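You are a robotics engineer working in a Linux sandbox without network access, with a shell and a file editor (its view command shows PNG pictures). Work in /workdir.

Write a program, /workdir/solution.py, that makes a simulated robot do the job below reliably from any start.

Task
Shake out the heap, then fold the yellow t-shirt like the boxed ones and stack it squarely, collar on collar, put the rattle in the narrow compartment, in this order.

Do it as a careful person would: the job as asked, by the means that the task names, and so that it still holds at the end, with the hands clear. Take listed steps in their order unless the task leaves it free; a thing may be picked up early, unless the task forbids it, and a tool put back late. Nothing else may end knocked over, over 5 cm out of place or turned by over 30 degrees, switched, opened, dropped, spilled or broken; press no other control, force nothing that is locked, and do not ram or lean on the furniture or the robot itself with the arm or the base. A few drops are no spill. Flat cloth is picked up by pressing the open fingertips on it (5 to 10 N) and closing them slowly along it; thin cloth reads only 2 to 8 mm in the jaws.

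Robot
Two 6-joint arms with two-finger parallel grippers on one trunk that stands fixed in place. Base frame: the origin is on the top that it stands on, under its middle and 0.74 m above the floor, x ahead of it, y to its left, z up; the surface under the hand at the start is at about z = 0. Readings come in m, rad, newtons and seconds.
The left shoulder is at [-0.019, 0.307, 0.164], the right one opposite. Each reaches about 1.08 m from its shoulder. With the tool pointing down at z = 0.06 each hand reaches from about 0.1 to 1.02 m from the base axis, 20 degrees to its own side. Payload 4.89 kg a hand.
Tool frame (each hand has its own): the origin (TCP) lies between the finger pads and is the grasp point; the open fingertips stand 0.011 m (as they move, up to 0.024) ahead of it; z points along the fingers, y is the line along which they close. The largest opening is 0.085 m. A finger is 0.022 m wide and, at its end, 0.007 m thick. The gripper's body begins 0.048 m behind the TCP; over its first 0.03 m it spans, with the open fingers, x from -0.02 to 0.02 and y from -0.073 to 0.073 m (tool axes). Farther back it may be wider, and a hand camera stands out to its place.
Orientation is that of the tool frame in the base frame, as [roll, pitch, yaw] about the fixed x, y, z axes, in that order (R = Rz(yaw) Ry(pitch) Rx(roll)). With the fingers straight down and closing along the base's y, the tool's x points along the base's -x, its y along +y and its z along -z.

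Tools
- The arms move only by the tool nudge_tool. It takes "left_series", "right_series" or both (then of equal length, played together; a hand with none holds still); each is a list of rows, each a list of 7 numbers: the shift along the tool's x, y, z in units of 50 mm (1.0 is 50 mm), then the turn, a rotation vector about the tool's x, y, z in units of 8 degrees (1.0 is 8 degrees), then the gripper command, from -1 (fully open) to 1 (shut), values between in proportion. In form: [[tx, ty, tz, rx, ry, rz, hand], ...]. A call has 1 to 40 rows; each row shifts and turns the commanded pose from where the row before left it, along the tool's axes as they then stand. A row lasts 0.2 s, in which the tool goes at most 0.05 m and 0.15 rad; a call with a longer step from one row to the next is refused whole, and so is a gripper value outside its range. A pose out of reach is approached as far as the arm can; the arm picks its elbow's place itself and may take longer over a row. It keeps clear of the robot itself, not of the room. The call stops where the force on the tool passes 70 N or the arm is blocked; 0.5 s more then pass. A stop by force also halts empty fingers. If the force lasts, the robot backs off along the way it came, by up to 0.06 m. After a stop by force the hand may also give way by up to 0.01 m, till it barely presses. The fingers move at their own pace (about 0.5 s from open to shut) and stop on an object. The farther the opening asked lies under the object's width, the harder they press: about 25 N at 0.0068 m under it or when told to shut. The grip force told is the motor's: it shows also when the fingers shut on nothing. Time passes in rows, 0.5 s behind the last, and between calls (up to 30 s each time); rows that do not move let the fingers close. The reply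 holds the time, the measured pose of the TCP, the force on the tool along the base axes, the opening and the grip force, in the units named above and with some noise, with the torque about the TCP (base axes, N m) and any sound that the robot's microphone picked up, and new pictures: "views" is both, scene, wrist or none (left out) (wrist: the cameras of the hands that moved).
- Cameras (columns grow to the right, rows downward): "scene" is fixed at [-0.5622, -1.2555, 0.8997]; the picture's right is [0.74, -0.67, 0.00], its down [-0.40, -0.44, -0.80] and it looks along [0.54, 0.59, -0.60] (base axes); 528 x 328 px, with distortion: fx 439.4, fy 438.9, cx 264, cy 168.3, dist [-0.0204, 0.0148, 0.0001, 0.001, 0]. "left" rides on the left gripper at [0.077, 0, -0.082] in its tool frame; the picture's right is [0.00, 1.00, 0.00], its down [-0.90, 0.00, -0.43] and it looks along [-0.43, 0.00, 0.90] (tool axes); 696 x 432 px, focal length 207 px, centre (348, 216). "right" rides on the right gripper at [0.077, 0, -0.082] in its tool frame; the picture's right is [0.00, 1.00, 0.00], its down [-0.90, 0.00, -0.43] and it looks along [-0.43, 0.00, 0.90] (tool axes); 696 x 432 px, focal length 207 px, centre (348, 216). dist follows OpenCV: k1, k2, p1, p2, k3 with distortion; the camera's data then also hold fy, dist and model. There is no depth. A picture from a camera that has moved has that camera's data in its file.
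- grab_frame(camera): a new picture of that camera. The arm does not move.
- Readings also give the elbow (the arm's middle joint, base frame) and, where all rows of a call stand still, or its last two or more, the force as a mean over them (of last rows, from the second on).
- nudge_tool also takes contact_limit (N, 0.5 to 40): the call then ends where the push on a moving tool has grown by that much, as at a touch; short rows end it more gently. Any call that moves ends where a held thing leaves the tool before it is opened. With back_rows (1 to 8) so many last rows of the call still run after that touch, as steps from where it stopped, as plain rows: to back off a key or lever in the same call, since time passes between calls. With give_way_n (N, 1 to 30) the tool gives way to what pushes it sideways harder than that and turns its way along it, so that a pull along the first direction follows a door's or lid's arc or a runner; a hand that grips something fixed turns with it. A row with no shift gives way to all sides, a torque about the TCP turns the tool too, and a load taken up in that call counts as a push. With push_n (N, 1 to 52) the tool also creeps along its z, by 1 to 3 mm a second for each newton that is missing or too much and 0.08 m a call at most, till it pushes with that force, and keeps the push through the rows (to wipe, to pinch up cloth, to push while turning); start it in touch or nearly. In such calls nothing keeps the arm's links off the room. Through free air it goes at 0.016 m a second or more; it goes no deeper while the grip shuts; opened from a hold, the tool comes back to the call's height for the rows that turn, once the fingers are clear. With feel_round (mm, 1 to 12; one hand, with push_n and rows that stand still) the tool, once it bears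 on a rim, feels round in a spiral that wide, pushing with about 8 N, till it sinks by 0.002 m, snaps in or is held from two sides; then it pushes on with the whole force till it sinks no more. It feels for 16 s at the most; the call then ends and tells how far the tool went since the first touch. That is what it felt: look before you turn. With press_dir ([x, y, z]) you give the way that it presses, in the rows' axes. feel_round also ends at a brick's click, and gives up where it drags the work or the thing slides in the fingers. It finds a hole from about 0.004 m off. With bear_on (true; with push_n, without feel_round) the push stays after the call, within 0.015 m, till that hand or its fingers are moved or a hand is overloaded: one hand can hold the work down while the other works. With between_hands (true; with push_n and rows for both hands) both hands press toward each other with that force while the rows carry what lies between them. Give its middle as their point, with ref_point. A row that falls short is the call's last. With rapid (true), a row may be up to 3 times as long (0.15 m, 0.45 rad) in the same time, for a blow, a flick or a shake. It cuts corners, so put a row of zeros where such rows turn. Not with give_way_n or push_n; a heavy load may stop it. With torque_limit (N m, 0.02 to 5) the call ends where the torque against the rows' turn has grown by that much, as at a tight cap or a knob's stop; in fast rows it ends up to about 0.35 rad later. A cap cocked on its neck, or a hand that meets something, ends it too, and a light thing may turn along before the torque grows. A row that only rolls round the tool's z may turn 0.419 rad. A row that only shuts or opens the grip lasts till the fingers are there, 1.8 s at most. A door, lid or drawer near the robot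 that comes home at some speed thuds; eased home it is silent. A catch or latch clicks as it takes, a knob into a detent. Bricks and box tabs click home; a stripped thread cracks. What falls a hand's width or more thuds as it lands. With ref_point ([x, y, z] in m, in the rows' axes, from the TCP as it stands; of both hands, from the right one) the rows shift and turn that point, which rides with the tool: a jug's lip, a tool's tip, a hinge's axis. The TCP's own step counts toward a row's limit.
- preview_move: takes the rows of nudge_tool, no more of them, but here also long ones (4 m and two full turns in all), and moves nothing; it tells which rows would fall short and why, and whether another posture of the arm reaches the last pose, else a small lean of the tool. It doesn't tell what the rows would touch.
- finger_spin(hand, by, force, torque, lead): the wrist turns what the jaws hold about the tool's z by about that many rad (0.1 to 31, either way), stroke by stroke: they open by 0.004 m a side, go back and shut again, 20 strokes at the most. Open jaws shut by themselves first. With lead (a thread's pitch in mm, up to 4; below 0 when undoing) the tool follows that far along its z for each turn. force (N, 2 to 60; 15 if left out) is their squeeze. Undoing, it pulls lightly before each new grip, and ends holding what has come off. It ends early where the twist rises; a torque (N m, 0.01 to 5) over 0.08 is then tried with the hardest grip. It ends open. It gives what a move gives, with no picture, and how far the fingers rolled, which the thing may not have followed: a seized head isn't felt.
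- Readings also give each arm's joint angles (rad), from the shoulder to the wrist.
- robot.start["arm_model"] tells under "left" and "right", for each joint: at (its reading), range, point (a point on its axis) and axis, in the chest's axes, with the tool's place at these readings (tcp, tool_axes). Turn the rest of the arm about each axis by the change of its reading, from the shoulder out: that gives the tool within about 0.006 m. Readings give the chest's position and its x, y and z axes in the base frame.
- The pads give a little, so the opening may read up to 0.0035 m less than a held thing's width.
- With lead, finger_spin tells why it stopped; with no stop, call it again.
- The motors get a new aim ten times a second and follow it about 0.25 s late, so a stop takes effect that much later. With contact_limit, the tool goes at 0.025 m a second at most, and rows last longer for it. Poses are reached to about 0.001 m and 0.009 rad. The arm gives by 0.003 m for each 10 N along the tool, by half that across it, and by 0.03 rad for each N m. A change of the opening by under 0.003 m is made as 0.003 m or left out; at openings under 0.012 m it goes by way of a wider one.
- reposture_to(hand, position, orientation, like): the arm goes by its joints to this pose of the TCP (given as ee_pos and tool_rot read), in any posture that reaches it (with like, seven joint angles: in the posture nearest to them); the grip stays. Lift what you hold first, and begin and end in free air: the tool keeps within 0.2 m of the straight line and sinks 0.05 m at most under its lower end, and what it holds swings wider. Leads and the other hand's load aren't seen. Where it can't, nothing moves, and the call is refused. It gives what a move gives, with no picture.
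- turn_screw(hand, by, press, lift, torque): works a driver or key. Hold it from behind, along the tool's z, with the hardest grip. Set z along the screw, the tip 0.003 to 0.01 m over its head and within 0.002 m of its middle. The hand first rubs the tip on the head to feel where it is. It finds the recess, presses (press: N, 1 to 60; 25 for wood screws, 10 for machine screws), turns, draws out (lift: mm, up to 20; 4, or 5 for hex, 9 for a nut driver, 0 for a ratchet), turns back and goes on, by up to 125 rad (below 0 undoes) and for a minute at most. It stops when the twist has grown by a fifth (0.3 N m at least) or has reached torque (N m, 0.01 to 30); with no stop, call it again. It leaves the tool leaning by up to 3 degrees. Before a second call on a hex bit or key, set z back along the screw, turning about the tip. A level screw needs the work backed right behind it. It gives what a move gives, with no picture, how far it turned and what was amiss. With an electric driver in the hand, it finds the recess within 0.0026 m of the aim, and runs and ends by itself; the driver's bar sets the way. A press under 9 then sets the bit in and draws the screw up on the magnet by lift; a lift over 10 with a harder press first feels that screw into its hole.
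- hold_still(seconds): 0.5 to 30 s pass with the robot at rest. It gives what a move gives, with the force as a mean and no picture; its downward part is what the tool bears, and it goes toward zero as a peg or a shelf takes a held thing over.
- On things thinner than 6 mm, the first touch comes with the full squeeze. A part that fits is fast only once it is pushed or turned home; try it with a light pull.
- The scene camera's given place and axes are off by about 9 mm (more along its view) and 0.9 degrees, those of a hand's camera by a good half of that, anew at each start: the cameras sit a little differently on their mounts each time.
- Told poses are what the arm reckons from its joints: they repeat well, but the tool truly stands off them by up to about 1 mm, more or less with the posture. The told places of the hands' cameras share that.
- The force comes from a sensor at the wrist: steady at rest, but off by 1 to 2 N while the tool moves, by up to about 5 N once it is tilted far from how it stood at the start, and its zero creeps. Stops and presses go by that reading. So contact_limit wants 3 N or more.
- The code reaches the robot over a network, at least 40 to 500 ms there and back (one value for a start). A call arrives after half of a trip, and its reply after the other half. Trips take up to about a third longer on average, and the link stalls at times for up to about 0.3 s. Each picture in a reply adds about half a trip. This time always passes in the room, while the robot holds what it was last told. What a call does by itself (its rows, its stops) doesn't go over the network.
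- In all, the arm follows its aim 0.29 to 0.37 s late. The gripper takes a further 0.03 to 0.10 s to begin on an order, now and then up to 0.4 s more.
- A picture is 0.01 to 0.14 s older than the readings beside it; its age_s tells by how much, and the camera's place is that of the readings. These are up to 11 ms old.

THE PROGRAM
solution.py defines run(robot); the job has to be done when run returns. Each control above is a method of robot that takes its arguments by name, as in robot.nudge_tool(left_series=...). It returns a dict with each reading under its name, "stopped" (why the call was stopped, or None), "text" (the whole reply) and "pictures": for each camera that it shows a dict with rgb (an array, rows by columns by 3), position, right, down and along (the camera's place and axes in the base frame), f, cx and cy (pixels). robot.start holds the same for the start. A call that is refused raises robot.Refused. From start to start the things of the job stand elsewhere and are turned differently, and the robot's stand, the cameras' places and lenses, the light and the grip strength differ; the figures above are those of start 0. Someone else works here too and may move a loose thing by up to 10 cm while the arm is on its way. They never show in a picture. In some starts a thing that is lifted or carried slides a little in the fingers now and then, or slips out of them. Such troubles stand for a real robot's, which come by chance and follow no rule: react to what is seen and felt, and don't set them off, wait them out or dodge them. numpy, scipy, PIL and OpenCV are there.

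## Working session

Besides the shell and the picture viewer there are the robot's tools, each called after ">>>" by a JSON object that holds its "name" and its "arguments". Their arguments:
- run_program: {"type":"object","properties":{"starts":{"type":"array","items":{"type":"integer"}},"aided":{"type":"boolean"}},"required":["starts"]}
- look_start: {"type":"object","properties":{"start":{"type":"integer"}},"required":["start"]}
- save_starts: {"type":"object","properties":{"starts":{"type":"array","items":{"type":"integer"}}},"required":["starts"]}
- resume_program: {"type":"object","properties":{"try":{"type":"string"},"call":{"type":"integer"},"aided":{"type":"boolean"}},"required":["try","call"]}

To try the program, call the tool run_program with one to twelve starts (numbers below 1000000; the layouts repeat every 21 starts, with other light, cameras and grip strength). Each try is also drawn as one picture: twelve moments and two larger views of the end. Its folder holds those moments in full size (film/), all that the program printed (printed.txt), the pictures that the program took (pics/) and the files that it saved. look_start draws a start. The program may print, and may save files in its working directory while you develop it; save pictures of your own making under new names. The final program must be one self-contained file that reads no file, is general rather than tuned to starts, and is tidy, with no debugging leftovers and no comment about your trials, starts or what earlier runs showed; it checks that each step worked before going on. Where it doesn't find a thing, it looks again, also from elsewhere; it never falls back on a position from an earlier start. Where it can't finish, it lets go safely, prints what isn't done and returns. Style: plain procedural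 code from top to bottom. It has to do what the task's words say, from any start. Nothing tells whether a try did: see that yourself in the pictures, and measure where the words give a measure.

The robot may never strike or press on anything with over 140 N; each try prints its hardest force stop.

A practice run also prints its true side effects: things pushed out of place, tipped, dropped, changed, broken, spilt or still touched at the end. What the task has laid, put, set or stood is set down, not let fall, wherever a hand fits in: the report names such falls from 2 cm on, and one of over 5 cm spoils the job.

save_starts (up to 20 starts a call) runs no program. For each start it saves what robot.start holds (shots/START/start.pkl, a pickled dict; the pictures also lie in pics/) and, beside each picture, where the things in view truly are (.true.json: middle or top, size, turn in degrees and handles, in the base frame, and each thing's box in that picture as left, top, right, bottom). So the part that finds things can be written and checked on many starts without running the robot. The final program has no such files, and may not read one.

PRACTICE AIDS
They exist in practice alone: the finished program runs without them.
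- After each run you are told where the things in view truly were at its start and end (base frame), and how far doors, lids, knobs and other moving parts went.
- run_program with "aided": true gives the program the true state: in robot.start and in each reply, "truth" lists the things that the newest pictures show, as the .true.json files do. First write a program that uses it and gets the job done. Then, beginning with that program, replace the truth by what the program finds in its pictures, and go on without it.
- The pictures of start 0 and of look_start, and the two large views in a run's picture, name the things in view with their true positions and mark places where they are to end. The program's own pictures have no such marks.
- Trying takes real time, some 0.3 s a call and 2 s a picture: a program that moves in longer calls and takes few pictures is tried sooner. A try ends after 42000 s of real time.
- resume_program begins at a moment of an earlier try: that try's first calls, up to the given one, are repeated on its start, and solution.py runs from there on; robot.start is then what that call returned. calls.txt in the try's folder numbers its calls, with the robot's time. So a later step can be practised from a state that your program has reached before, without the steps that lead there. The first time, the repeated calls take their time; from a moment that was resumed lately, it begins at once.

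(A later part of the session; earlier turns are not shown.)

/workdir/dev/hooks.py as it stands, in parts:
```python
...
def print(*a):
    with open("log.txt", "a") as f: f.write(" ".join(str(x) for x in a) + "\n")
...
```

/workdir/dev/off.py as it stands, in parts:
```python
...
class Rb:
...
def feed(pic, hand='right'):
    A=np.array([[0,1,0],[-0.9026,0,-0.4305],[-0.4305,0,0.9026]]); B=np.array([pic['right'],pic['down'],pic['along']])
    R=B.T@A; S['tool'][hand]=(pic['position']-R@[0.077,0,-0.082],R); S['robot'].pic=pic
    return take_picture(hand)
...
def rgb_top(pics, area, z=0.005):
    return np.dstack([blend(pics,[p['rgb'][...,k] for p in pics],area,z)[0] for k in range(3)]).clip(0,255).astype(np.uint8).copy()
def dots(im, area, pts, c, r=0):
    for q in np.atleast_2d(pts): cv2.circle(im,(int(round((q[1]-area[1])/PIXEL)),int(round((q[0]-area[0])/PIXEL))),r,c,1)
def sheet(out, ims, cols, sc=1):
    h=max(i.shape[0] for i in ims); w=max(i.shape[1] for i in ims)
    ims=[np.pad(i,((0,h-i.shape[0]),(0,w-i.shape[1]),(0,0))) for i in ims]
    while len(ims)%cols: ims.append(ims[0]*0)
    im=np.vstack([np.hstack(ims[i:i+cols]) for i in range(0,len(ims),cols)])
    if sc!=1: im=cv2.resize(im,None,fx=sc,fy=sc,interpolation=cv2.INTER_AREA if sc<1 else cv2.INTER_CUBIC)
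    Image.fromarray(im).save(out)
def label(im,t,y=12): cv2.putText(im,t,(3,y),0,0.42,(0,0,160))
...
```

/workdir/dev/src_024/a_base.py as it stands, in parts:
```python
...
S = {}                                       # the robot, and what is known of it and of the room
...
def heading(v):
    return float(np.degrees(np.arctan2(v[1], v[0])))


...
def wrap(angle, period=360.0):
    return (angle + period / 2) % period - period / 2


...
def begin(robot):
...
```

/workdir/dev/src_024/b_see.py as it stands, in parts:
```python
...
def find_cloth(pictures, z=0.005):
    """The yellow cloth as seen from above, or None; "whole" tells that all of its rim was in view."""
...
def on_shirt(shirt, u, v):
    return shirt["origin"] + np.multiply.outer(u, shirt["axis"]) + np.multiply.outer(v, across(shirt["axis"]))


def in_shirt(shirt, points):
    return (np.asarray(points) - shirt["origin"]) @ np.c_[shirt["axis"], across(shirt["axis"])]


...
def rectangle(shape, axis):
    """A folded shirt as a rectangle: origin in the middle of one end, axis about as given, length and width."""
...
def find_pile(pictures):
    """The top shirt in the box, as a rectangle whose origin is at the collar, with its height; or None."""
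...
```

```bash
cd /workdir; sed -n 301,600p src/c_do.py; cat src/d_rattle.py src/e_run.py
```

```text
def shake_out(cloth):
    """Shakes the shirt till it lies open and flat on its front. Tells its outline and place then.

    The first times that it does, it is shaken again if the tips of its sleeves are still tucked in.
    """
    done, trail, shirt = [], None, read_shirt(cloth)
    while tries_left():
        S["shakes"] += 1
        for name, shake in holds_for(cloth, shirt, trail, done):
            try:
                trail = shake()
            except Blocked:
                continue
            except Trouble as trouble:
                print("Trying again:", trouble)
                trail, name = set_down(), "one end"
            done.append(name)
            break
        cloth = see_cloth()
        shirt = read_shirt(cloth)
        place = flat_place(cloth, shirt)
        if place and not shirt["front_up"]:
            if cloth["size"] > S["open enough"]:
                return cloth, place
            S["open enough"] -= 0.002
    raise Trouble("the shirt would not lie flat")


# ---------------------------------------------------------------- folding

STRETCH = 0.008     # a folded shirt gets about this much longer when it is turned over, and again when it is towed


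def carry_edge(grips, inward, course):
    """Pinches an edge at two grips (where the outer finger stands, opening) and takes both along a course.

    The course is made for each grip from the place that the fingers shut on: (place, height, part of the tilt, opening).
    Where the arms lack room, the hands lean more and more along x. Tells whether both pinches held; if not, the edge is put back.
    """
    def plans():
        for away, tilt in product((0, -14, 14), (30, 15, 0, -12)):
            for left, right in sorted((grips, grips[::-1]), key=lambda pair: pair[1][0][1] - pair[0][0][1]):
                grip, line = {"left": left, "right": right}, left[0] - right[0]
                splay = unit(across(inward) * (across(inward) @ line)) * max(0, 0.20 - np.linalg.norm(line)) * 110
                options = {hand: yaws_for(hand, heading(inward), wrap(90 - heading(line)) / 2) for hand in HANDS}
                path = {hand: [at(place, z, None, -SIDE[hand] * splay - inward * tilt * part, opening, 0.04)
                               for place, z, part, opening in course(grip[hand][0] + inward * grip[hand][1])]
                        for hand in HANDS}
                for points in path.values():
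                    for point, extra in zip(points, np.linspace(0, away, len(points))):
                        point[4] += extra
                for pick in ((0, 0), (0, 1), (1, 0)):
                    yield {"spots": {hand: at(grip[hand][0] + inward * grip[hand][1] / 2, PRESS, options[hand][k],
                                              -SIDE[hand] * splay, grip[hand][1]) for hand, k in zip(HANDS, pick)},
                           "drift": {hand: inward * grip[hand][1] / 2 for hand in HANDS}, "path": path}

    plan = first_clear(plans())
    press(plan)
    move(chain(closing(plan), {hand: plan["path"][hand][:1] for hand in HANDS}))
    if holding(HANDS):
        move({hand: plan["path"][hand][1:] for hand in HANDS})
        return True
    move({hand: [at(spot[:2], 0.01, None, spot[4:6])] + letting_go(spot[:2], 0.01) for hand, spot in plan["spots"].items()})
    return False


def fold_over(grips, inward, crease, landing, sweep):
    """Turns an edge over about a crease, lets go, and brushes the end of the flap flat."""
    def course(held):
        radius = (crease - held) @ inward
        end = held + inward * 2 * radius
        arc = [(held + inward * radius * (1 - np.cos(np.pi * part)),
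                0.008 + 0.7 * radius * np.sin(np.pi * part) + (landing - 0.008) * part, part, 0)
               for part in np.linspace(0, 1, 7)[1:]]
        brush = [(np.minimum(end + inward * far, (max(end[0], S["wall"] - 0.085), 1)), landing + rise, 0, 0.024)
                 for far, rise in sweep]
        return arc + [(end, landing, 1, 0.016)] + brush + [(None, 0.13, 0, 0.024)]

    return carry_edge(grips, inward, course)


def fold_side(cloth, shirt, side, crease):
    """Folds one side in, sleeve and all. Tells the outline and the shirt's place afterwards."""
    for _ in range(3):
        rim, grips = in_shirt(shirt, cloth["outline"]) * (1, side), []
        for stretch in (np.abs(rim[:, 0] - 0.125) < 0.02, np.abs(rim[:, 0] - (rim[rim[:, 1] > crease, 0].max() - 0.03)) < 0.008):
            u, v = rim[stretch][rim[stretch, 1].argmax()]
            inset, opening = (0.008, 0.032) if v > 0.18 else (0.003, 0.028)
            grips.append((on_shirt(shirt, u, side * (v - inset)), opening))
            if v < crease + 0.035:
                raise Trouble("a side would not stay folded")
        fold_over(grips, -side * across(shirt["axis"]), on_shirt(shirt, 0.0, side * crease), 0.012,
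                  ((0.006, 0), (0.018, 0.004), (0.03, 0.016)))
        stays = rim[:, 1] < crease - 0.03
        points, normals = rim[stays] * (1, side), in_shirt(shirt, shirt["origin"] + cloth["normals"][stays])
        cloth = see_cloth()
        shirt, match = settle_pattern(cloth, shirt, points, normals, np.ones(len(points)))
        if match.mean() < 0.7:
            raise Trouble("the shirt was pulled out of shape")
        if (side * in_shirt(shirt, cloth["outline"])[:, 1]).max() < crease + 0.022:
            return cloth, shirt
    raise Trouble("a side would not fold")


def see_pack(place, axis, z=0.012):
    """The outline of the folded shirt, seen from right over it, and its rectangle."""
    cloth = see_cloth(look_at(place), z)
    return cloth, rectangle(cloth, axis)


def end_grips(cloth, pack, inset):
    """Two grips on the end that lies opposite the collar."""
    rim = in_shirt(pack, cloth["outline"])
    return [(on_shirt(pack, rim[np.abs(rim[:, 1] - v) < 0.005, 0].max() - inset, v), 0.035) for v in (-0.062, 0.062)]


def fold_hem(cloth, strip, pile):
    """Folds the hem up to the shoulders. Tells the outline and its rectangle afterwards."""
    crease = pile["length"] - 2 * STRETCH + 0.004
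    for _ in range(3):
        if not is_neat(cloth, strip, LENGTH - 0.005, pile["width"] - 0.006):
            raise Trouble("the sides are not folded neatly")
        if fold_over(end_grips(cloth, strip, 0.004), -strip["axis"], on_shirt(strip, crease, 0.0), 0.028,
                     ((0.006, 0), (0.023, 0), (0.04, 0))):
            return see_pack(on_shirt(strip, crease / 2, 0.0), strip["axis"])
        cloth = see_cloth()
        strip = rectangle(cloth, strip["axis"])
    raise Trouble("the hem would not be picked up")


def turn_over(cloth, pack, pile):
    """Lifts the folded shirt by its fold till it hangs, and lays it on its other side. Tells outline and rectangle afterwards."""
    back, hang = pack["axis"], pack["length"] - 0.02

    def course(held):
        stand = held + back * (0.02 + hang)
        end = stand - back * (hang + abs(stand[0] - np.clip(stand[0], 0.255, S["wall"] - 0.11)))
        return [(held + back * 0.01, 0.035, 0, 0), (end + back * hang, hang + 0.035, 0, 0), (None, None, 0, 0),
                (end + back * (hang - 0.02), hang, 0, 0), (end + back * 0.04, 0.045, 1, 0), (end, 0.016, 1, 0),
                (end, 0.02, 1, 0.016), (end - back * 0.004, 0.024, 1, 0.03), (end - back * 0.03, 0.04, 1, 0.03),
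                (None, 0.13, 0, 0.03)]

    for _ in range(3):
        if not is_neat(cloth, pack, pile["length"] - 2 * STRETCH, pile["width"] - 0.006):
            raise Trouble("the hem is not folded neatly")
        if carry_edge(end_grips(cloth, pack, -0.005), -back, course):
            return see_pack((S["pose"]["left"][:2] + S["pose"]["right"][:2]) / 2 + 0.13 * back, -back)
        cloth, pack = see_pack(cloth["inside"].mean(0), back)
    raise Trouble("the folded shirt would not be picked up")


def fold_like(pile, cloth, shirt):
    """Folds the shirt, which lies on its front, to the size of the boxed ones and turns its front up. Tells its rectangle."""
    for side in (1, -1):
        cloth, shirt = fold_side(cloth, shirt, side, pile["width"] / 2 - 0.004)
    cloth, pack = fold_hem(cloth, rectangle(cloth, shirt["axis"]), pile)
    cloth, pack = turn_over(cloth, pack, pile)
    if not is_neat(cloth, pack, pile["length"] - STRETCH, pile["width"]) or not faces_up(cloth, pack):
        raise Trouble("the folded shirt did not turn over neatly")
    return pack


# ---------------------------------------------------------------- stacking

PIVOT = 0.135       # a folded shirt that is pulled sideways by its fold swings about a point this far behind it
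BITE = 0.011        # how far inside the fold the fingertips hold it
LOW = 0.014         # held no higher than this, it stays flat while it swings


def towing_course(pack, pile, aside):
    """The hand's (place, heading of the shirt, height) on the way along the table, round to face the box, and onto the pile.

    A hand that leans aside makes the shirt trail askew, so the last pull comes in at an angle that makes up for it.
    """
    here, facing = on_shirt(pack, pack["length"] - BITE - PIVOT, 0.0), heading(pack["axis"])
    reach, axis = (pile["length"] + pack["length"]) / 2 - BITE - 0.023, along(heading(pile["axis"]) - 0.2 * aside)
    end = on_shirt(pile, reach, 0.0)
    ahead = end - axis * (reach + min(0.23, S["wall"] - 0.125 - pile["origin"][0]))
    stops = [(ahead + (-0.01, 0.27), LOW)] * bool(here[1] > ahead[1] + 0.37)
    stops += [(ahead, LOW), (ahead + 0.005 * axis, LOW)]
    stops += [(place, pile["top"] + 0.033) for place in (ahead + 0.025 * axis, end - PIVOT * axis)]
    course = [(here, facing, LOW)]
    for place, z in stops:
        swing = wrap(heading(place - here) - facing)
        if abs(swing) > 0.5:
            course += [(here, facing + part, LOW) for part in np.linspace(0, swing, int(abs(swing) / 15) + 2)[1:]]
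        here, facing = place, facing + swing
        course.append((here, facing, z))
    return [(place + PIVOT * along(way), way, z) for place, way, z in course]


def tow(pack, pile):
    """Takes the folded shirt by the middle of its fold, draws it onto the pile and lets go there.

    Near the arm's own foot, the hand has to lean less far back and a little aside.
    """
    straight, opening, ahead, top = towing_course(pack, pile, 0), 0.055, pile["axis"], pile["top"]
    (held, start, _), (end, finish, _) = straight[0], straight[-1]
    end = end + 0.017 * ahead
    leave = [at(end + 0.008 * ahead, top + 0.016, pace=0.02), at(end, top + 0.009), at(z=top + 0.014, grip=0.016),
             at(end + 0.003 * ahead, top + 0.018, grip=0.03), at(end + 0.03 * ahead, top + 0.028, pace=0.015), at(z=0.15)]

    def plans():
        for tilt, yaw in product((35, 28), yaws_for("right", start, (finish - start) / 2)):
            slant, last_yaw = np.radians(tilt), yaw + finish - start
            spot = at(on_shirt(pack, pack["length"] + 0.004 - np.cos(slant) * opening / 2, 0.0),
                      PRESS + np.sin(slant) * (opening / 2 + 0.007) - 0.003, yaw, -tilt * pack["axis"], opening)
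            for lean, aside in ((35, 0), (30, 5), (28, 10), (27, 15), (25, 22), (20, 30)):
                path = [at(place, z, yaw + way - start, -tilt * along(way), pace=0.04)
                        for place, way, z in towing_course(pack, pile, aside)]
                for point in path:
                    point[4] = max(point[4], -200 * (S["wall"] - 0.09 - point[0]))
                axes = leaning(-across(ahead) * aside) @ tool_frame(at(0, 0, last_yaw, -ahead * lean))[1]
                path[-1][3:6] = np.hstack(attitude(axes, last_yaw))
                yield {"spots": {"right": spot}, "course": path, "slant": slant, "path": {"right": path + leave}}

    plan = first_clear(plans())
    press(plan)
    pose = S["pose"]["right"]
    shut = np.r_[held, pose[2] - np.sin(plan["slant"]) * opening / 2 + 0.003]
    move({"right": [at(pose[:2] + (shut - pose[:3])[:2] * i / 4, pose[2] + (shut[2] - pose[2]) * i / 4,
                       pose[3] + 0.7 * (i % 2), grip=opening * (1 - i / 4)) for i in range(1, 5)]
          + [at(z=shut[2] + 0.003), plan["course"][0]]})
    for path in (plan["course"][1:-2], plan["course"][-2:] + leave):
        if not holding(["right"]):
            raise Trouble("the folded shirt is not in the fingers")
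        move({"right": path})


def stack(pack, pile):
    """Stacks the folded shirt on the pile. Where it gets away from the fingers on the open table, it is taken again."""
    middle, axis = on_shirt(pack, pack["length"] / 2, 0.0), pack["axis"]
    for _ in range(4):
        cloth, pack = see_pack(middle, axis)
        near_box = cloth["inside"][:, 1].mean() < pile["origin"][1] + 0.15
        if near_box or not is_neat(cloth, pack, pile["length"] - STRETCH, pile["width"]):
            break
        try:
            return tow(pack, pile)
        except Blocked:
            raise
        except Trouble as trouble:
            print("Trying again:", trouble)
            axis = -unit(S["pose"]["right"][4:6])
            middle = S["pose"]["right"][:2] - 0.11 * axis
            set_down()
    raise Trouble("the folded shirt did not get to the pile")


def see_stack(pile):
    """The yellow cloth in the box, and whether it lies on the pile neatly, edge on edge and collar on collar."""
    view = at(on_shirt(pile, pile["length"] / 2, 0.0) + (0.10, 0), 0.22, 0, (-20, 0), WIDE)
    pictures = look_from({"right": view})
    cloth = see_cloth(pictures, pile["top"] + 0.012)
    pack = rectangle(cloth, pile["axis"])
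    return cloth, (lies_square(cloth, pack, pile) and not pile_shows(pictures[0], cloth, pile)
                   and is_neat(cloth, pack, pile["length"], pile["width"]) and faces_up(cloth, pack))


def put_shirt_away(cloth):
    """Shakes out, folds and stacks the shirt. Where that comes out untidy, it begins again while there is time to finish."""
    S.update({"pile": see_pile(), "shakes": 0, "open enough": 0.130})
    cloth = see_cloth(look_at(cloth["inside"].mean(0)))
    while tries_left():
        try:
            pack = fold_like(S["pile"], *shake_out(cloth))
            S["pile"] = see_pile()
            stack(pack, S["pile"])
            cloth, neat = see_stack(S["pile"])
            if neat:
                return
            if not tries_left(reserve=0.25):
                break
            print("Starting over: the shirt does not lie neatly on the pile")
        except Trouble as trouble:
            print("Starting over:", trouble)
            set_down()
            cloth = see_cloth()
    raise Trouble("the shirt would not come out neat")


# ---------------------------------------------------------------- putting the rattle away

OPEN_TABLE = np.array([0.33, -0.10])
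RATTLE_VIEWS = [("right", (0.24, -0.06), 0.22, 0, (-20, 0)), ("left", (0.22, 0.12), 0.22, 0, (-20, 0)),
                ("right", (0.14, -0.13), 0.20, 30, (-15, 0)), ("right", (0.42, -0.30), 0.29, 0, (0, 0)),
                ("right", (0.40, -0.65), 0.29, 0, (-10, 0)), ("right", (0.16, -0.74), 0.25, 0, (-15, 0)),
                ("left", (0.45, 0.22), 0.29, 0, (0, 0))]


def see_rattle():
    for hand, *view in RATTLE_VIEWS:
        if route({hand: at(*view, WIDE)}):
            rattle = find_rattle(*look_from({hand: at(*view, WIDE)}))
            if rattle:
                return rattle
    raise Trouble("the rattle is not in sight")


def over_compartment(pile):
    """Pictures of the narrow compartment, from one place after another."""
    place = on_shirt(pile, pile["length"] + 0.054, 0.0)
    for shift, lean in (((0.09, -0.03), (-15, 0)), ((0.08, -0.09), (-15, 10)), ((0.14, -0.03), (-20, 0))):
        view = {"right": at(place + shift, 0.22, 0, lean, WIDE)}
        if route(view):
            yield look_from(view)[0]


def see_compartment(pile):
    for picture in over_compartment(pile):
        compartment = find_compartment(picture, pile)
        if compartment:
            return compartment
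    raise Trouble("the narrow compartment is not in sight")


def beside_rattle(point, yaw, pitch, roll, back=0.0, **rest):
    """The waypoint with the fingers round a point of the rattle, or that far back from it; the rattle lies along yaw."""
    axes = turn([0, 0, np.radians(yaw)]) @ turn([np.radians(roll), 0, 0]) @ turn([0, np.radians(pitch), 0]) @ UPRIGHT
    tips = point + (0.009 - back) * axes[:, 2]
    return at(tips[:2], tips[2], *attitude(axes, yaw), **rest)


def rattle_plans(rattle, compartment, pile):
    """Ways to carry the rattle: straight to the compartment or, where that can't be done, out onto the open table."""
    def plan(hand, shift, yaw, pitch, roll, goal, goal_yaw, goal_roll, via):
        point = rattle["middle"] + np.r_[shift * rattle["axis"], 0]
        out, clear = point + (0.04, 0, 0.03), np.r_[max(point[0], 0.22), point[1], max(point[2] + 0.05, 0.08)]
        opening = 0.06 if shift else 0.04
        return {"hand": hand, "stays": hand == "right" and len(via) > 0, "width": BALL if shift else 0.012,
                "hover": beside_rattle(point, yaw, pitch, roll, 0.075, grip=WIDE),
                "reach": [beside_rattle(point, yaw, pitch, roll, 0.045, grip=opening),
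                          beside_rattle(point, yaw, pitch, roll, pace=0.02)],
                "carry": [beside_rattle(out, yaw, pitch, roll, pace=0.025), beside_rattle(clear, yaw, pitch, roll)]
                + [beside_rattle(place, yaw + (goal_yaw - yaw) * part, pitch, 0) for place, part in via]
                + [beside_rattle(goal, goal_yaw, pitch, goal_roll, back) for back in (0.14 if via else 0.06, 0.012)],
                "lower": [beside_rattle(goal, goal_yaw, pitch, goal_roll, -0.012, pace=0.003)],
                "leave": [at(grip=opening - 0.01), beside_rattle(goal, goal_yaw, pitch, goal_roll, 0.14, pace=0.03)]}

    facing = heading(rattle["axis"])
    toward_pile = -pile["axis"]
    via = [(np.r_[0.37, -0.28, 0.16], 0.4), (np.r_[0.31, -0.64, 0.17], 0.8)]
    for pitch in (0, 15, -15, 28, -28):
        for yaw in yaws_for("right", facing + 90):
            for goal_yaw in yaws_for("right", heading(compartment["axis"]) + 90):
                goal = np.r_[compartment["middle"], 0.004 + BALL / 2]
                roll = 12 * np.sign(across(along(goal_yaw)) @ toward_pile)
                yield plan("right", 0.0, yaw, pitch, 0, goal, goal_yaw, roll, via)
    if np.linalg.norm(rattle["middle"][:2] - OPEN_TABLE) > 0.05:
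        ball = BALLS_APART / 2
        ways = [(shift, twist, pitch, roll) for shift, twists in ((0.0, [0]), (ball, [0, 25, -25]), (-ball, [0, 25, -25]))
                for twist in twists for pitch in (0, 15, -15, 28, -28) + (42, -42) * (shift != 0) for roll in (0, 14, -14)]
        for shift, twist, pitch, roll in sorted(ways, key=lambda way: np.abs(way) @ (800, 1, 1, 2)):
            for hand in HANDS if rattle["middle"][1] > 0 else HANDS[::-1]:
                for yaw in yaws_for(hand, facing + twist + 90):
                    yield plan(hand, shift, yaw, pitch, roll, np.r_[OPEN_TABLE, BALL / 2], np.clip(yaw, -60, 60), roll, [])


def carry_rattle(rattle, compartment, pile):
    """Takes the rattle one stage on. Tells where it is seen instead, if not where expected, and whether it has arrived."""
    best = None
    for plan in rattle_plans(rattle, compartment, pile):
        hand = plan["hand"]
        found = route({hand: plan["hover"]}, {hand: plan["reach"] + plan["carry"] + plan["lower"] + plan["leave"]})
        better = found and (best is None or found[1] > best[1] + 0.002)
        if better and in_reach(chain(found[0], {hand: plan["reach"] + plan["carry"][:2]})):
            best = (*found, plan)
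        if best and best[1] > 0.008:
            break
    if best is None:
        raise Trouble("no clear way to the rattle")
    way, _, plan = best
    hand = plan["hand"]
    move(way)
    seen = find_rattle(take_picture(hand))
    if seen is None or np.linalg.norm(seen["middle"] - rattle["middle"]) > 0.006 or abs(seen["axis"] @ rattle["axis"]) < 0.99:
        return seen, False
    move({hand: plan["reach"] + [at(grip=plan["width"] - 0.01)]})
    if abs(S["width"][hand] - plan["width"]) > 0.007:
        raise Trouble("the fingers missed the rattle")
    move({hand: plan["carry"]})
    if S["width"][hand] < plan["width"] - 0.007:
        raise Trouble("the rattle slipped from the fingers")
    move({hand: plan["lower"]}, contact_limit=4.0)
    move({hand: plan["leave"]})
    return None, plan["stays"]


def rattle_is_in(compartment, pile):
    for picture in over_compartment(pile):
        rattle = find_rattle(picture)
        if rattle:
            u, v = in_shirt({"origin": compartment["middle"], "axis": compartment["axis"]}, rattle["middle"][:2])
            return abs(u) < compartment["length"] / 2 and abs(v) < 0.03 and rattle["middle"][2] < 0.04
    return False


def put_rattle_away(pile):
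    compartment, rattle = see_compartment(pile), None
    for _ in range(12):
        try:
            rattle, arrived = carry_rattle(rattle or see_rattle(), compartment, pile)
        except Trouble as trouble:
            print("Trying again:", trouble)
            rattle, arrived = None, S["pose"]["right"][1] < -0.55
            set_down()
        if arrived and rattle_is_in(compartment, pile):
            return
    raise Trouble("the rattle would not go into its compartment")


# ---------------------------------------------------------------- the job

def survey():
    """Finds the wall ahead, which bounds the arms' room, and tells where the heap lies."""
    pictures = look_from(OVER_SIDES)
    wall = find_wall(pictures[0]) or find_wall(look_from(OVER_MIDDLE)[0])
    if wall:
        S["wall"] = wall - 0.003
    return see_cloth(pictures)


def run(robot):
    begin(robot)
    undone = []
    for name, step in (("shaking out, folding and stacking the yellow t-shirt", lambda: put_shirt_away(survey())),
                       ("putting the rattle in the narrow compartment", lambda: put_rattle_away(S.get("pile") or see_pile()))):
        try:
            step()
        except Trouble as trouble:
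            undone.append("%s (%s)" % (name, trouble))
    try:
        set_down()
        travel({})
    except Trouble as trouble:
        print("The hands could not go to rest:", trouble)
    print("Not done: " + "; ".join(undone) if undone else "All done.")
```

```bash
cd /workdir; ls runs/024_start423; ls runs/024_start423/film | head -30; ls runs/024_start423/pics | tail -24; cat /tmp/t30.py; cat /tmp/t27.py
```

```text
calls.txt
film
film.png
pics
printed.txt
solution.py
00_0s.png
01_18s.png
02_42s.png
03_73s.png
04_94s.png
05_121s.png
06_154s.png
07_186s.png
08_221s.png
09_280s.png
10_340s.png
11_391s.png
123_left.json
123_left.png
124_right.json
124_right.png
130_right.json
130_right.png
137_right.json
137_right.png
140_right.json
140_right.png
142_right.json
142_right.png
144_right.json
144_right.png
152_right.json
152_right.png
154_right.json
154_right.png
157_right.json
157_right.png
160_right.json
160_right.png
167_right.json
167_right.png
# replay of the saved pictures of one whole try through run(), with a kinematic stand-in for the robot
exec(open('/workdir/dev/dry.py').read())
r=sys.argv[1]
fs=sorted(glob.glob(f'/workdir/runs/{r}/pics/*_left.png')+glob.glob(f'/workdir/runs/{r}/pics/*_right.png'))[2:]
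Q={h:[f for f in fs if h in f.split('/')[-1]] for h in HANDS}
_tp=take_picture
def take_picture(hand):
    f=Q[hand].pop(0); pic={k:np.array(v) if isinstance(v,list) else v for k,v in json.load(open(f[:-3]+'json')).items()}; pic['rgb']=np.array(Image.open(f).convert('RGB'))
    keep=S['tool'][hand]
    A=np.array([[0,1,0],[-0.9026,0,-0.4305],[-0.4305,0,0.9026]]); R=np.array([pic['right'],pic['down'],pic['along']]).T@A
    S['tool'][hand]=(pic['position']-R@[0.077,0,-0.082],R); S['robot'].pic=pic; out=_tp(hand); S['tool'][hand]=keep; print('   pic',f.split('/')[-1]); return out
first_clear=_fc
class D2(Dry):
    def preview_move(s,**k): return {'text':'ok'}
    def nudge_tool(s,**k):
        r=Dry.nudge_tool(s,**k)
        if len(Q['right'])<3 and 0.003<r['right_width']<0.005: r['right_width']=0.012
        return r
for n in ('shake_by_one_end','shake_by_far_ends','shake_by_shoulders','shake_by_hem','fold_side','fold_hem','turn_over','tow','see_stack','put_rattle_away'):
    def w(f,n=n):
        def g(*a): print(n); o=f(*a); print('   ->',o[1] if n=='see_stack' else ''); return o
        return g
    globals()[n]=w(globals()[n])
run(D2(int(r.split('start')[1])))
exec(open('/workdir/dev/off.py').read())
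L=[('020_start212',22),('020_start230',17),('023_start315',18),('023_start321',21),('023_start333',17),('023_start327',25),('023_start326',15),('023_start327',13),('023_start329',15),('023_start329',32),('023_start330',19),('023_start334',26)]
for r,n in L:
    d=pickle.load(open(f'/workdir/runs/{r}/p{n:03d}_cloth.pkl','rb')); S['wall']=d['wall']
    pf=[f for f in sorted(glob.glob(f'/workdir/runs/{r}/p*_pile.pkl')) if int(f.split('/')[-1][1:4])<n][-1]
    pile=find_pile(pickle.load(open(pf,'rb'))['pictures'])
    c=find_cloth(d['pictures'],d['z']); pk=rectangle(c,pile['axis']); picture=d['pictures'][0]
    bare = (from_above(picture, pile_colour(picture), c["area"], pile["top"]) > 0.6) & ~c["mask"]
    near = np.linalg.norm(places(opened(bare, 5), c["area"]) - on_shirt(pile, pile["length"] / 2, 0.0), axis=1) < 0.17
    p0=pickle.load(open(pf,'rb'))['pictures'][0]; b0=opened(from_above(p0, pile_colour(p0), c["area"], pile["top"]) > 0.6,5)
    print(r,n,'square',lies_square(c,pk,pile),'shows',pile_shows(picture,c,pile),'%.4f (all red %.4f; uncovered %.4f)'%(near.sum()*PIXEL**2,opened(bare,5).sum()*PIXEL**2,b0.sum()*PIXEL**2),'neat',is_neat(c,pk,pile['length'],pile['width']),'face',faces_up(c,pk))
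```

```bash
cd /workdir; cat dev/dry.py; cat dev/off.py; python3 -c "
from PIL import Image
for f in ['runs/024_start423/film/11_391s.png','runs/024_start423/film.png']: print(Image.open(f).size)"
```

```text
# kinematics-only dry run of the steps on drawn shirts
exec(open('/workdir/dev/off.py').read())
class Dry(Rb):
    def __init__(s, st):
        Rb.__init__(s, st); s.r=dict(s.start); s.t=0; s.rows=0
    def nudge_tool(s, views='none', rapid=False, contact_limit=None, **kw):
        r=dict(s.r)
        for h in HANDS:
            rows=kw.get(h+'_series')
            if not rows: continue
            assert len(rows)<=40
            p=np.array(r[h+'_ee_pos']); R=Rotation.from_euler('xyz',r[h+'_tool_rot']).as_matrix(); q=np.array(r[h+'_joint angles'])
            for w in rows:
                w=np.array(w); k=3 if rapid else 1
                assert np.linalg.norm(w[:3])<=k+1e-6 and np.linalg.norm(w[3:6])*np.radians(8)<=0.15*k+1e-6 and abs(w[6])<=1,w
                p=p+R@w[:3]*0.05; R=R@turn(w[3:6]*np.radians(8)); S['tool'][h]=(p,R); q2=angles_for(h,q,measured_pose(h)); assert q2 is not None,('reach',h,p); q=q2
            r[h+'_ee_pos']=list(p); r[h+'_tool_rot']=list(Rotation.from_matrix(R).as_euler('xyz')); r[h+'_joint angles']=list(q); r[h+'_width']=max(0.004,(1-w[6])/2*0.085); n=len(rows)
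            r[h+'_force']=[0,0,8 if p[2]<0.04 else 0]
        s.t+=0.2*n+0.9; s.r=r; r['stopped']=None; return r
def drawn(poly):
    area=(-0.1,-1.0,0.75,0.56); m=np.zeros((567,1040),np.uint8)
    cv2.fillPoly(m,[np.int32(((np.array(poly)-area[:2])/PIXEL)[:,::-1])],1); c=shape_of(m>0,area); c['print']=[]; c['whole']=True; return c
def drawn_shirt(o,a):
    sh={'origin':np.array(o,float),'axis':along(a),'front_up':False}; return drawn(on_shirt(sh,*pattern()[0].T)),sh
_fc=first_clear
def first_clear(plans):
    t0=time.time(); p=_fc(plans); print('   room %.3f cpu %.1f'%(p['room'],time.time()-t0),{h:v[:6] for h,v in p['spots'].items()},p.get('lay',''), {h:v[-1][:6] for h,v in row_poses(p['path']).items()} if 0 else ''); return p
def tryit(name,f,*a):
    t=S['robot'].t; print(name)
    try: f(*a); print('   sim %.0f'%(S['robot'].t-t))
    except Trouble as e: print('   TROUBLE',e)
def why(path):
    rows, angles = row_poses(path), dict(S["angles"]); balls = {hand: arm_balls(hand, angles[hand]) for hand in HANDS}; least=(1,'')
    for i in range(len(next(iter(rows.values())))):
        for hand in rows:
            q=angles[hand]; angles[hand] = angles_for(hand, q, rows[hand][i])
            if angles[hand] is None: return 'reach %s %s from %s'%(hand,rows[hand][i],q)
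            b=balls[hand] = arm_balls(hand, angles[hand]); g=[room_gap(x[None]) for x in b]; k=np.argmin(g)
            least=min(least,(g[k],'room %s ball %d %s at %s'%(hand,k,b[k],rows[hand][i])))
            least=min(least,(gap_between(b[:6],b[-6:])-0.01,'self %s at %s'%(hand,rows[hand][i])))
        l, r = balls["left"][:, None], balls["right"][None]
        d=np.linalg.norm(l[..., :3] - r[..., :3], axis=2) - l[..., 3] - r[..., 3]-0.01
        least=min(least,(d.min(),'arms %s at %s'%(np.unravel_index(d.argmin(),d.shape),[rows[h][i][:6] for h in rows])))
    return '%.3f %s'%least
_cl=clearance; VERB=[0]
def clearance(path):
    c=_cl(path)
    if VERB[0]>0 and c<0.012: VERB[0]-=1; print('     ',why(path))
    return c
def layout(st):
    th=[t for f in glob.glob(f'/workdir/shots/{st}/pics/*.true.json') for t in json.load(open(f))['things']]
    n=[t for t in th if 'narrow' in t['name']]; r=[t for t in th if t['name']=='rattle']
    if not n: return None,r
    a=wrap(n[0]['yaw']+90,180); pc=np.array(n[0]['top'][:2])+0.173*along(a)
    return {'origin':pc+along(a)*0.115,'axis':-along(a),'length':0.229,'width':0.189,'top':0.046,'c':pc,'a':a,'comp':np.array(n[0]['top'][:2])},r
# offline helpers: load the source parts and feed them saved pictures
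import sys, pickle, glob, time, json, os
from PIL import Image
for f in sorted(glob.glob('/workdir/src/[a-y]_*.py')): exec(compile(open(f).read(), f, 'exec'))
np.set_printoptions(precision=3, suppress=True, linewidth=200)
class Rb:
    class Refused(Exception): pass
    def __init__(s, st): s.start=pickle.load(open(f'/workdir/shots/{st%21 if st%21<20 else 0}/start.pkl','rb'))
    def grab_frame(s, camera): return {'pictures':{camera:s.pic}}
def feed(pic, hand='right'):
    A=np.array([[0,1,0],[-0.9026,0,-0.4305],[-0.4305,0,0.9026]]); B=np.array([pic['right'],pic['down'],pic['along']])
    R=B.T@A; S['tool'][hand]=(pic['position']-R@[0.077,0,-0.082],R); S['robot'].pic=pic
    return take_picture(hand)
def old(f, hand='right'): return feed(pickle.load(open(f,'rb'))['pic'],hand)
def rgb_top(pics, area, z=0.005):
    return np.dstack([blend(pics,[p['rgb'][...,k] for p in pics],area,z)[0] for k in range(3)]).clip(0,255).astype(np.uint8).copy()
def dots(im, area, pts, c, r=0):
    for q in np.atleast_2d(pts): cv2.circle(im,(int(round((q[1]-area[1])/PIXEL)),int(round((q[0]-area[0])/PIXEL))),r,c,1)
def sheet(out, ims, cols, sc=1):
    h=max(i.shape[0] for i in ims); w=max(i.shape[1] for i in ims)
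    ims=[np.pad(i,((0,h-i.shape[0]),(0,w-i.shape[1]),(0,0))) for i in ims]
    while len(ims)%cols: ims.append(ims[0]*0)
    im=np.vstack([np.hstack(ims[i:i+cols]) for i in range(0,len(ims),cols)])
    if sc!=1: im=cv2.resize(im,None,fx=sc,fy=sc,interpolation=cv2.INTER_AREA if sc<1 else cv2.INTER_CUBIC)
    Image.fromarray(im).save(out)
def label(im,t,y=12): cv2.putText(im,t,(3,y),0,0.42,(0,0,160))
def shows(sh): return ' '.join('%s %.1f/%.1f'%(k[:3],*sh['shows'][k]) for k in ('collar','shoulder','sleeve','cuff','side','hem'))
(640, 400)
(1280, 1000)
```

```bash
cd /workdir; cat > dev/stacks.py <<'E'
# top views of the last stack of clean runs, with the pile's rectangle and measures
exec(open('/workdir/dev/off.py').read())
def load(f):
    pic={k:np.array(v) if isinstance(v,list) else v for k,v in json.load(open(f[:-3]+'json')).items()}; pic['rgb']=np.array(Image.open(f).convert('RGB')); return pic
ims=[];raw=[]
for r in sorted(glob.glob('/workdir/runs/%s_start*'%sys.argv[1])):
    st=int(r.split('start')[1]); begin(Rb(st)); S['wall']=0.74
    fs=sorted(glob.glob(r+'/pics/*_right.png'),key=lambda f:int(f.split('/')[-1].split('_')[0]))[1:]
    P=[feed(load(f)) for f in fs]
    pile=None; last=None
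    for i,p in enumerate(P):
        if i and p['position'][1]<-0.55 and P[i-1]['position'][1]<-0.55 and abs(p['position'][1]-P[i-1]['position'][1]-0.12)<0.01 and abs(p['position'][0]-P[i-1]['position'][0])<0.01:
            pile=find_pile(P[i-1:i+1]) or pile; ip=i
    if pile is None or ip<8: print(r,'no pile'); continue
    k=[i for i in range(ip+1,len(P)) if P[i]['position'][1]<-0.55]
    if not k: print(r,'no stack'); continue
    p=P[k[0]]; c=find_cloth([p],pile['top']+0.012)
    if c is None: print(r,'no cloth'); continue
    pk=rectangle(c,pile['axis']); rim=in_shirt(pile,c['outline']); size=np.array([pile['length'],pile['width']])
    low,high=rim.min(0)-size*(0,-.5),rim.max(0)-size*(1,.5); q=in_shirt(pk,c['outline'])
    print(r.split('/')[-1],fs[k[0]].split('/')[-1],'pile %.3f x %.3f'%tuple(size),'pack %.3f x %.3f'%(pk['length'],pk['width']),'edges mm: collar %+.0f fold %+.0f sides %+.0f %+.0f'%(-low[0]*1e3,high[0]*1e3,-low[1]*1e3,high[1]*1e3),'turn %.1f'%wrap(heading(pk['axis'])-heading(pile['axis'])),'out %.0f'%(1e3*max(np.abs(q[:,1]).max()-pk['width']/2,q[:,0].max()-pk['length'])),'print',in_shirt(pk,np.median(c['print'],0)))
    m=on_shirt(pile,pile['length']/2,0.); area=(m[0]-0.17,m[1]-0.16,m[0]+0.17,m[1]+0.16)
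    im=rgb_top([p],area,pile['top']+0.012)
    for a,b in (((0,-.5),(0,.5)),((0,.5),(1,.5)),((1,.5),(1,-.5)),((1,-.5),(0,-.5))):
        dots(im,area,[on_shirt(pile,*(x*size)) for x in np.linspace(a,b,40)],(0,0,255))
    im=cv2.resize(im,None,fx=1.5,fy=1.5,interpolation=cv2.INTER_CUBIC); label(im,str(st)); ims.append(im)
sheet('/workdir/v/stacks_%s.png'%sys.argv[1],ims,4)
E
python3 dev/stacks.py 024
```

```text
/workdir/runs/024_start421 no pile
024_start423 152_right.png pile 0.227 x 0.186 pack 0.225 x 0.173 edges mm: collar -1 fold +1 sides +4 +0 turn 0.5 out 11 print [0.149 0.001]
024_start424 104_right.png pile 0.227 x 0.186 pack 0.227 x 0.193 edges mm: collar +6 fold -3 sides +9 +5 turn 1.2 out 7 print [ 0.156 -0.004]
024_start425 101_right.png pile 0.227 x 0.187 pack 0.230 x 0.181 edges mm: collar -2 fold +7 sides +9 -2 turn 1.4 out 7 print [0.152 0.011]
024_start426 134_right.png pile 0.227 x 0.186 pack 0.234 x 0.192 edges mm: collar -2 fold +8 sides +4 +20 turn -5.5 out 9 print [ 0.152 -0.013]
024_start427 176_right.png pile 0.227 x 0.188 pack 0.232 x 0.188 edges mm: collar +2 fold +5 sides +9 +1 turn 0.8 out 7 print [0.149 0.005]
024_start428 104_right.png pile 0.228 x 0.187 pack 0.228 x 0.188 edges mm: collar -3 fold +2 sides +5 +14 turn -1.1 out 10 print [ 0.154 -0.009]
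024_start430 156_right.png pile 0.226 x 0.187 pack 0.229 x 0.188 edges mm: collar -1 fold +6 sides +15 +3 turn 0.9 out 9 print [0.146 0.005]
024_start433 136_right.png pile 0.228 x 0.187 pack 0.229 x 0.176 edges mm: collar -2 fold +8 sides -6 +14 turn -4.6 out 13 print [ 0.146 -0.003]
024_start436 110_right.png pile 0.227 x 0.187 pack 0.226 x 0.190 edges mm: collar +7 fold -3 sides +10 -0 turn 1.8 out 4 print [ 0.147 -0.007]
024_start439 093_right.png pile 0.228 x 0.188 pack 0.222 x 0.188 edges mm: collar +3 fold -4 sides +11 -5 turn 3.0 out 5 print [ 0.15  -0.002]
024_start440 143_right.png pile 0.226 x 0.187 pack 0.229 x 0.186 edges mm: collar +5 fold +2 sides +7 +4 turn 0.9 out 10 print [0.152 0.007]
```

View /workdir/v/stacks_024.png

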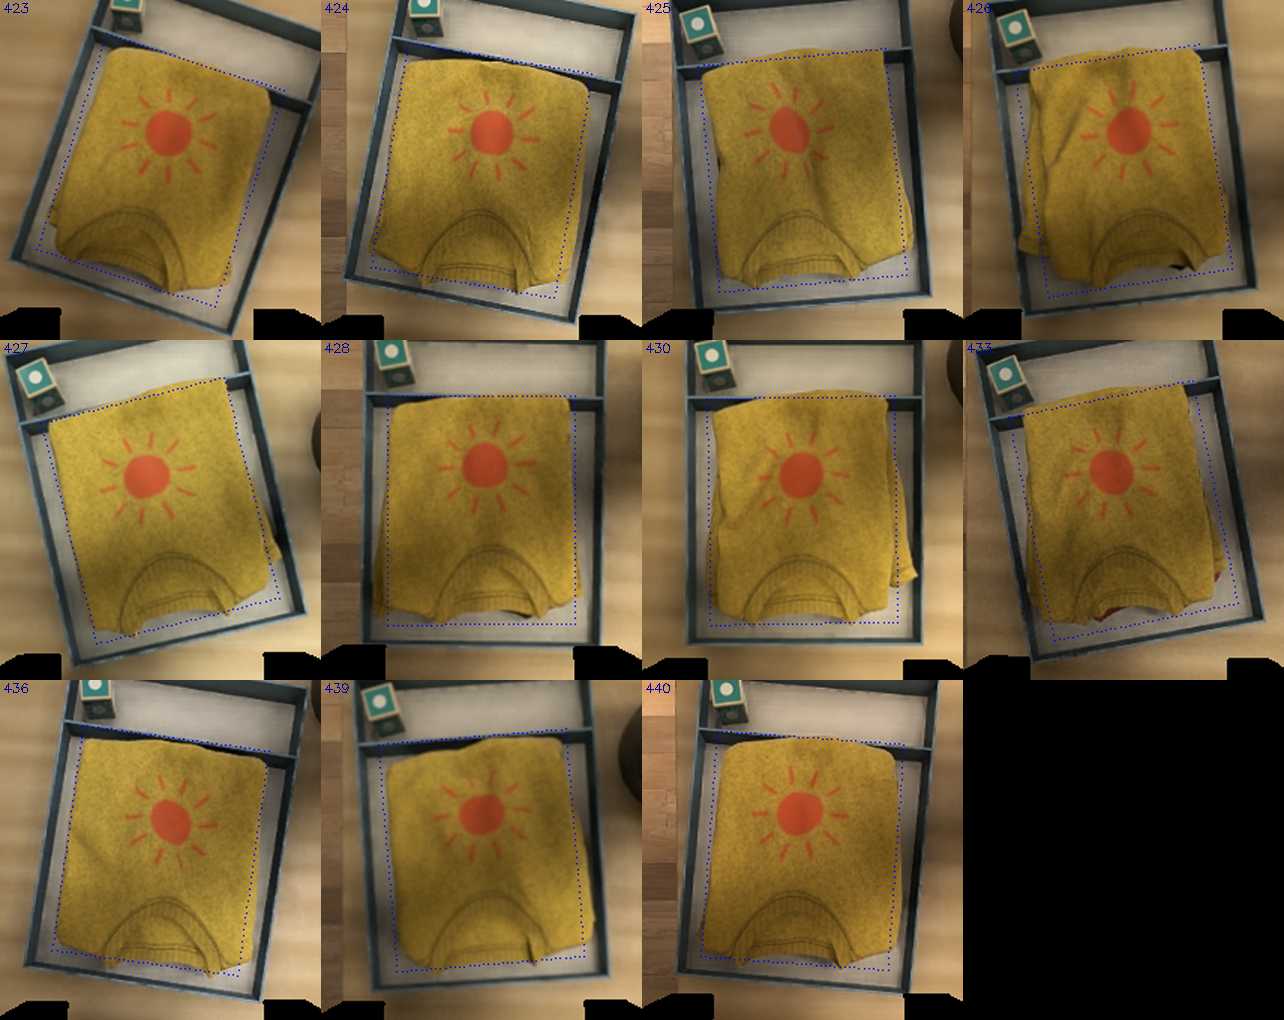

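```bash
cd /workdir; ls runs/024_start421/pics | tr '\n' ' '; cat dev/e12.py; cat dev/hooks.py; cat dev/mk.sh; cat /tmp/t32.py
```

```text
000_left.json 000_left.png 000_right.json 000_right.png 000_scene.json 000_scene.png 002_left.json 002_left.png 003_right.json 003_right.png 006_right.json 006_right.png 008_right.json 008_right.png 010_right.json 010_right.png 019_left.json 019_left.png 020_right.json 020_right.png 030_left.json 030_left.png 031_right.json 031_right.png 040_left.json 040_left.png 041_right.json 041_right.png 051_left.json 051_left.png 052_right.json 052_right.png 061_left.json 061_left.png 062_right.json 062_right.png 070_left.json 070_left.png 071_right.json 071_right.png 079_left.json 079_left.png 080_right.json 080_right.png 088_left.json 088_left.png 089_right.json 089_right.png 097_left.json 097_left.png 098_right.json 098_right.png 104_left.json 104_left.png 105_right.json 105_right.png 111_left.json 111_left.png 112_right.json 112_right.png 120_right.json 120_right.png 123_right.json 123_right.png 127_right.json 127_right.png 132_right.json 132_right.png 136_right.json 136_right.png 143_right.json 143_right.png 146_right.json 146_right.png 149_right.json 149_right.png 156_right.json 156_right.png def run(robot):
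    begin(Spy(robot)); S["wall"] = 0.7375
    for h in HANDS: S["pose"][h][3] = -90 * SIDE[h] + wrap(S["pose"][h][3] + 90 * SIDE[h])
    try:
        last, Z = 0.605, 0.005
        travel({"right": at((last - 0.10, MIDDLE), 0.03, 0, (0, 0), WIDE), "left": at((last - 0.32, MIDDLE), 0.02, 0, (0, 0), WIDE)})
        move({"right": [at(z=Z - 0.013, pace=0.015), at(), at((last - 0.03, MIDDLE), pace=0.025)], "left": [at(z=-0.013 - 0.001, pace=0.015)]}); peek("right")
        move({"right": [at((last + 0.02, MIDDLE), pace=0.025)]}); peek("right")
        move({"right": [at((last + 0.075, MIDDLE), pace=0.025), at(z=0.02)]}); peek("right")
        read_shirt(see_cloth())
    except Exception:
        print(traceback.format_exc())
# ---------------------------------------------------------------- development hooks
import time, pickle, traceback
np.set_printoptions(precision=3, suppress=True, linewidth=200)
D = {"n": 0}
def print(*a):
    with open("log.txt", "a") as f: f.write(" ".join(str(x) for x in a) + "\n")
def spy(robot):
    for name in ("nudge_tool", "grab_frame"):
        pass
class Spy:
    def __init__(s, robot):
        s.r = robot; s.Refused = robot.Refused; s.start = dict(robot.start); D["truth"] = s.start.get("truth"); D["t"] = s.start.get("t", 0); D["call"] = 0
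        if "arm_model" not in s.start:
            o = pickle.load(open("/workdir/shots/0/start.pkl", "rb")); s.start["arm_model"] = o["arm_model"]; s.start.setdefault("chest position", o["chest position"])
    def nudge_tool(s, **kw):
        t0 = time.time(); r = s.r.nudge_tool(**kw); D["call"] += 1
        hs = [h for h in HANDS if h + "_series" in kw]
        print("%3d move %2d rows t=%.1f dt=%.1f real %.0f" % (D["call"], len(kw[hs[0] + "_series"]), r["t"], r["t"] - D["t"], time.time() - t0),
              *["%s %s w=%.4f F=%s" % (h[0], np.array(r[h + "_ee_pos"]), r[h + "_width"], r[h + "_force"]) for h in hs], (r["stopped"] or "")[:110])
        if "sound" in r["text"] or "heard" in r["text"]: print("      ", [l for l in r["text"].split("\n") if "sound" in l or "heard" in l])
        D["t"] = r["t"]
        return r
    def grab_frame(s, **kw):
        r = s.r.grab_frame(**kw); D["call"] += 1
        if r.get("truth"): D["truth"] = r["truth"]
        return r
    def __getattr__(s, k): return getattr(s.r, k)
def tee():
    for t in D.get("truth") or []:
        if t["name"].startswith("yellow"): return {k: v for k, v in t.items() if k not in ("name", "box")}
def save(name, **kw):
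    D["n"] += 1
    pickle.dump({**kw, "truth": D.get("truth"), "wall": S["wall"], "call": D["call"], "pose": dict(S["pose"])}, open("p%03d_%s.pkl" % (D["n"], name), "wb"))
def slim(pictures): return [{**p, "free": p["free"].astype(np.float16)} for p in pictures]
_find_cloth, _find_pile, _first_clear = find_cloth, find_pile, first_clear
def find_cloth(pictures, z=0.005):
    c = _find_cloth(pictures, z); save("cloth", pictures=slim(pictures), z=z)
    print("  p%03d cloth" % D["n"], None if c is None else "size %.4f whole %s print %d" % (c["size"], c["whole"], len(c["print"])), tee())
    return c
def find_pile(pictures):
    c = _find_pile(pictures); save("pile", pictures=slim(pictures)); print("  p%03d pile" % D["n"], c, [t for t in D.get("truth") or [] if "narrow" in t["name"]]); return c
def first_clear(plans):
    t0 = time.process_time(); p = _first_clear(plans); print("  plan room %.3f cpu %.1f" % (p["room"], time.process_time() - t0), {h: v[:7] for h, v in p["spots"].items()}, p.get("lay", "")); return p
def shows(sh): return "score %.2f front %s " % (sh["score"], sh["front_up"]) + " ".join("%s %.1f/%.1f" % (k[:3], *sh["shows"][k]) for k in ("collar", "shoulder", "sleeve", "cuff", "side", "hem"))
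def peek(*cams):
    for c in cams: save(c, pic=S["robot"].grab_frame(camera=c)["pictures"][c])
    print("  peek p%03d" % D["n"], tee())
def start_no():
    return [0.573, 0.552, 0.553, 0.579, 0.559, 0.52, 0.483, 0.504, 0.572, 0.548, 0.56, 0.545].index(round(tee()["centre"][0], 3))
_find_rattle, _find_compartment = find_rattle, find_compartment
def true(name): return [{k: v for k, v in t.items() if k in ("centre", "top", "yaw", "tilt")} for t in D.get("truth") or [] if name in t["name"]]
def find_rattle(picture):
    r = _find_rattle(picture); save("rattle", pic=slim([picture])[0]); print("  p%03d rattle" % D["n"], r and (r["middle"], round(heading(r["axis"]))), true("rattle")); return r
def find_compartment(picture, pile):
    r = _find_compartment(picture, pile); save("comp", pic=slim([picture])[0], pile=pile); print("  p%03d comp" % D["n"], r, true("narrow")); return r
def start_no():
    import os
    return int(os.getcwd().split("start")[-1])
def stage(*a): print("STAGE t=%.0f" % D["t"], *a)
def watched(name, tell=lambda out, *a: ""):
    f = globals()[name]
    def g(*a, **k):
        stage(">", name)
        try: out = f(*a, **k)
        except Trouble as t:
            stage("<", name, type(t).__name__, t); raise
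        stage("<", name, tell(out, *a)); return out
    globals()[name] = g
def brief(r): return " ".join("%s=%s" % (k, np.round(r[k], 3)) for k in ("origin", "axis", "length", "width") if k in r)
for n in ("shake_by_one_end", "shake_by_far_ends", "shake_by_shoulders", "shake_by_hem", "tow", "put_rattle_away", "set_down"): watched(n)
for n in ("shake_out", "fold_side", "fold_hem", "turn_over"): watched(n, lambda out, *a: brief(out[1]))
watched("see_stack", lambda out, *a: out[1])
_read_shirt, _is_neat, _faces_up = read_shirt, is_neat, faces_up
def read_shirt(cloth):
    sh = _read_shirt(cloth); print("READ p%03d size %.3f" % (D["n"], cloth["size"]), shows(sh), "flat", flat_place(cloth, sh) is not None, "hem", find_hem(cloth) is not None); return sh
def is_neat(cloth, pack, length, width):
    ok = _is_neat(cloth, pack, length, width); u, v = in_shirt(pack, cloth["outline"]).T
    print("NEAT p%03d" % D["n"], ok, brief(pack), "want %.3f %.3f" % (length, width), "out %.3f %.3f" % (np.abs(v).max() - pack["width"] / 2, u.max() - pack["length"])); return ok
def faces_up(cloth, pack):
    ok = _faces_up(cloth, pack); print("FACE", ok, "%.4f" % (len(cloth["print"]) * PIXEL ** 2), in_shirt(pack, np.median(cloth["print"], axis=0)) if len(cloth["print"]) else ""); return ok
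_run = run
def run(robot):
    try: _run(Spy(robot))
    except Exception: print(traceback.format_exc())
cd /workdir; cat src/[a-y]_*.py dev/hooks.py dev/$1.py > solution.py
exec(open('/workdir/dev/dry.py').read())
import io,contextlib
def strip_of(sh,w=0.177,L=0.43):
    return drawn(on_shirt(sh,np.array([0.0,0.0,L,L]),np.array([-w/2,w/2,w/2,-w/2])))
def half_of(sh,side,crease):
    p=pattern()[0].copy(); p[:,1]=side*np.minimum(side*p[:,1],crease); return drawn(on_shirt(sh,*p.T))
Q=[]
is_neat=lambda *a: True
def see_cloth(pictures=None,z=0.005):
    if pictures is None: travel(OVER_MIDDLE)
    return Q.pop(0)
def look_from(poses): travel(poses); return [1]
def first_clear(plans):
    t0=time.time(); n=[0]
    def count():
        for p in plans: n[0]+=1; yield {**p,'n':n[0]}
    P=_fc(count()); R.append('%2.0f#%d'%(1000*P['room'],P['n'])+('(%.0fs)'%(time.time()-t0) if time.time()-t0>4 else '')); return P
def t(name,f,*a):
    R.append(name)
    try: f(*a)
    except Trouble as e: R.append('**'+type(e).__name__+':'+str(e)[:18])
    except AssertionError as e: R.append('**assert')
wall=float(sys.argv[1]); rng=np.random.default_rng(int(wall*1000))
for k in range(int(sys.argv[2])):
    far=min(wall,0.74)-0.085; near=k%2
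    a=(0 if near else 180)+rng.uniform(-9,9); mid=np.array([far-0.215+rng.uniform(-0.025,0.015),-0.04+rng.uniform(-0.035,0.035)]); o=mid-0.215*along(a)
    R=['%s %s %4.0f'%('near' if near else 'far ',o,a)]
    begin(Dry(0)); S['wall']=wall; pile=S['pile']=layout(0 if wall>0.7 else (1,6,7)[k%3])[0]; pile['length']=0.226; pile['width']=0.186; travel(OVER_MIDDLE)
    c,sh=drawn_shirt(o,a); cr=0.089
    Q[:]=[half_of(sh,1,cr)]; t('s+',fold_side,c,sh,1,cr)
    c=half_of(sh,1,cr); Q[:]=[strip_of(sh)]; t('s-',fold_side,c,sh,-1,cr)
    c=strip_of(sh); st=rectangle(c,sh['axis']); Q[:]=[strip_of(sh,L=0.21)]; t('hem',fold_hem,c,st,pile)
    c=strip_of(sh,L=0.21); pk=rectangle(c,sh['axis']); Q[:]=[c]; t('turn',turn_over,c,pk,pile)
    fold=(S['pose']['right'][:2]+S['pose']['left'][:2])/2
    e=on_shirt(pk,pk['length']+0.005-0.035,0.); stand=e+pk['axis']*pk['length']; end=stand-pk['axis']*(pk['length']-0.02+abs(stand[0]-np.clip(stand[0],0.255,wall-0.11)))
    s2={'origin':end+pk['axis']*(0.22-0.015),'axis':-pk['axis']}
    travel({}); t('tow',tow,rectangle(strip_of(s2,L=0.22),s2['axis']),pile)
    print(*R,flush=True)
```

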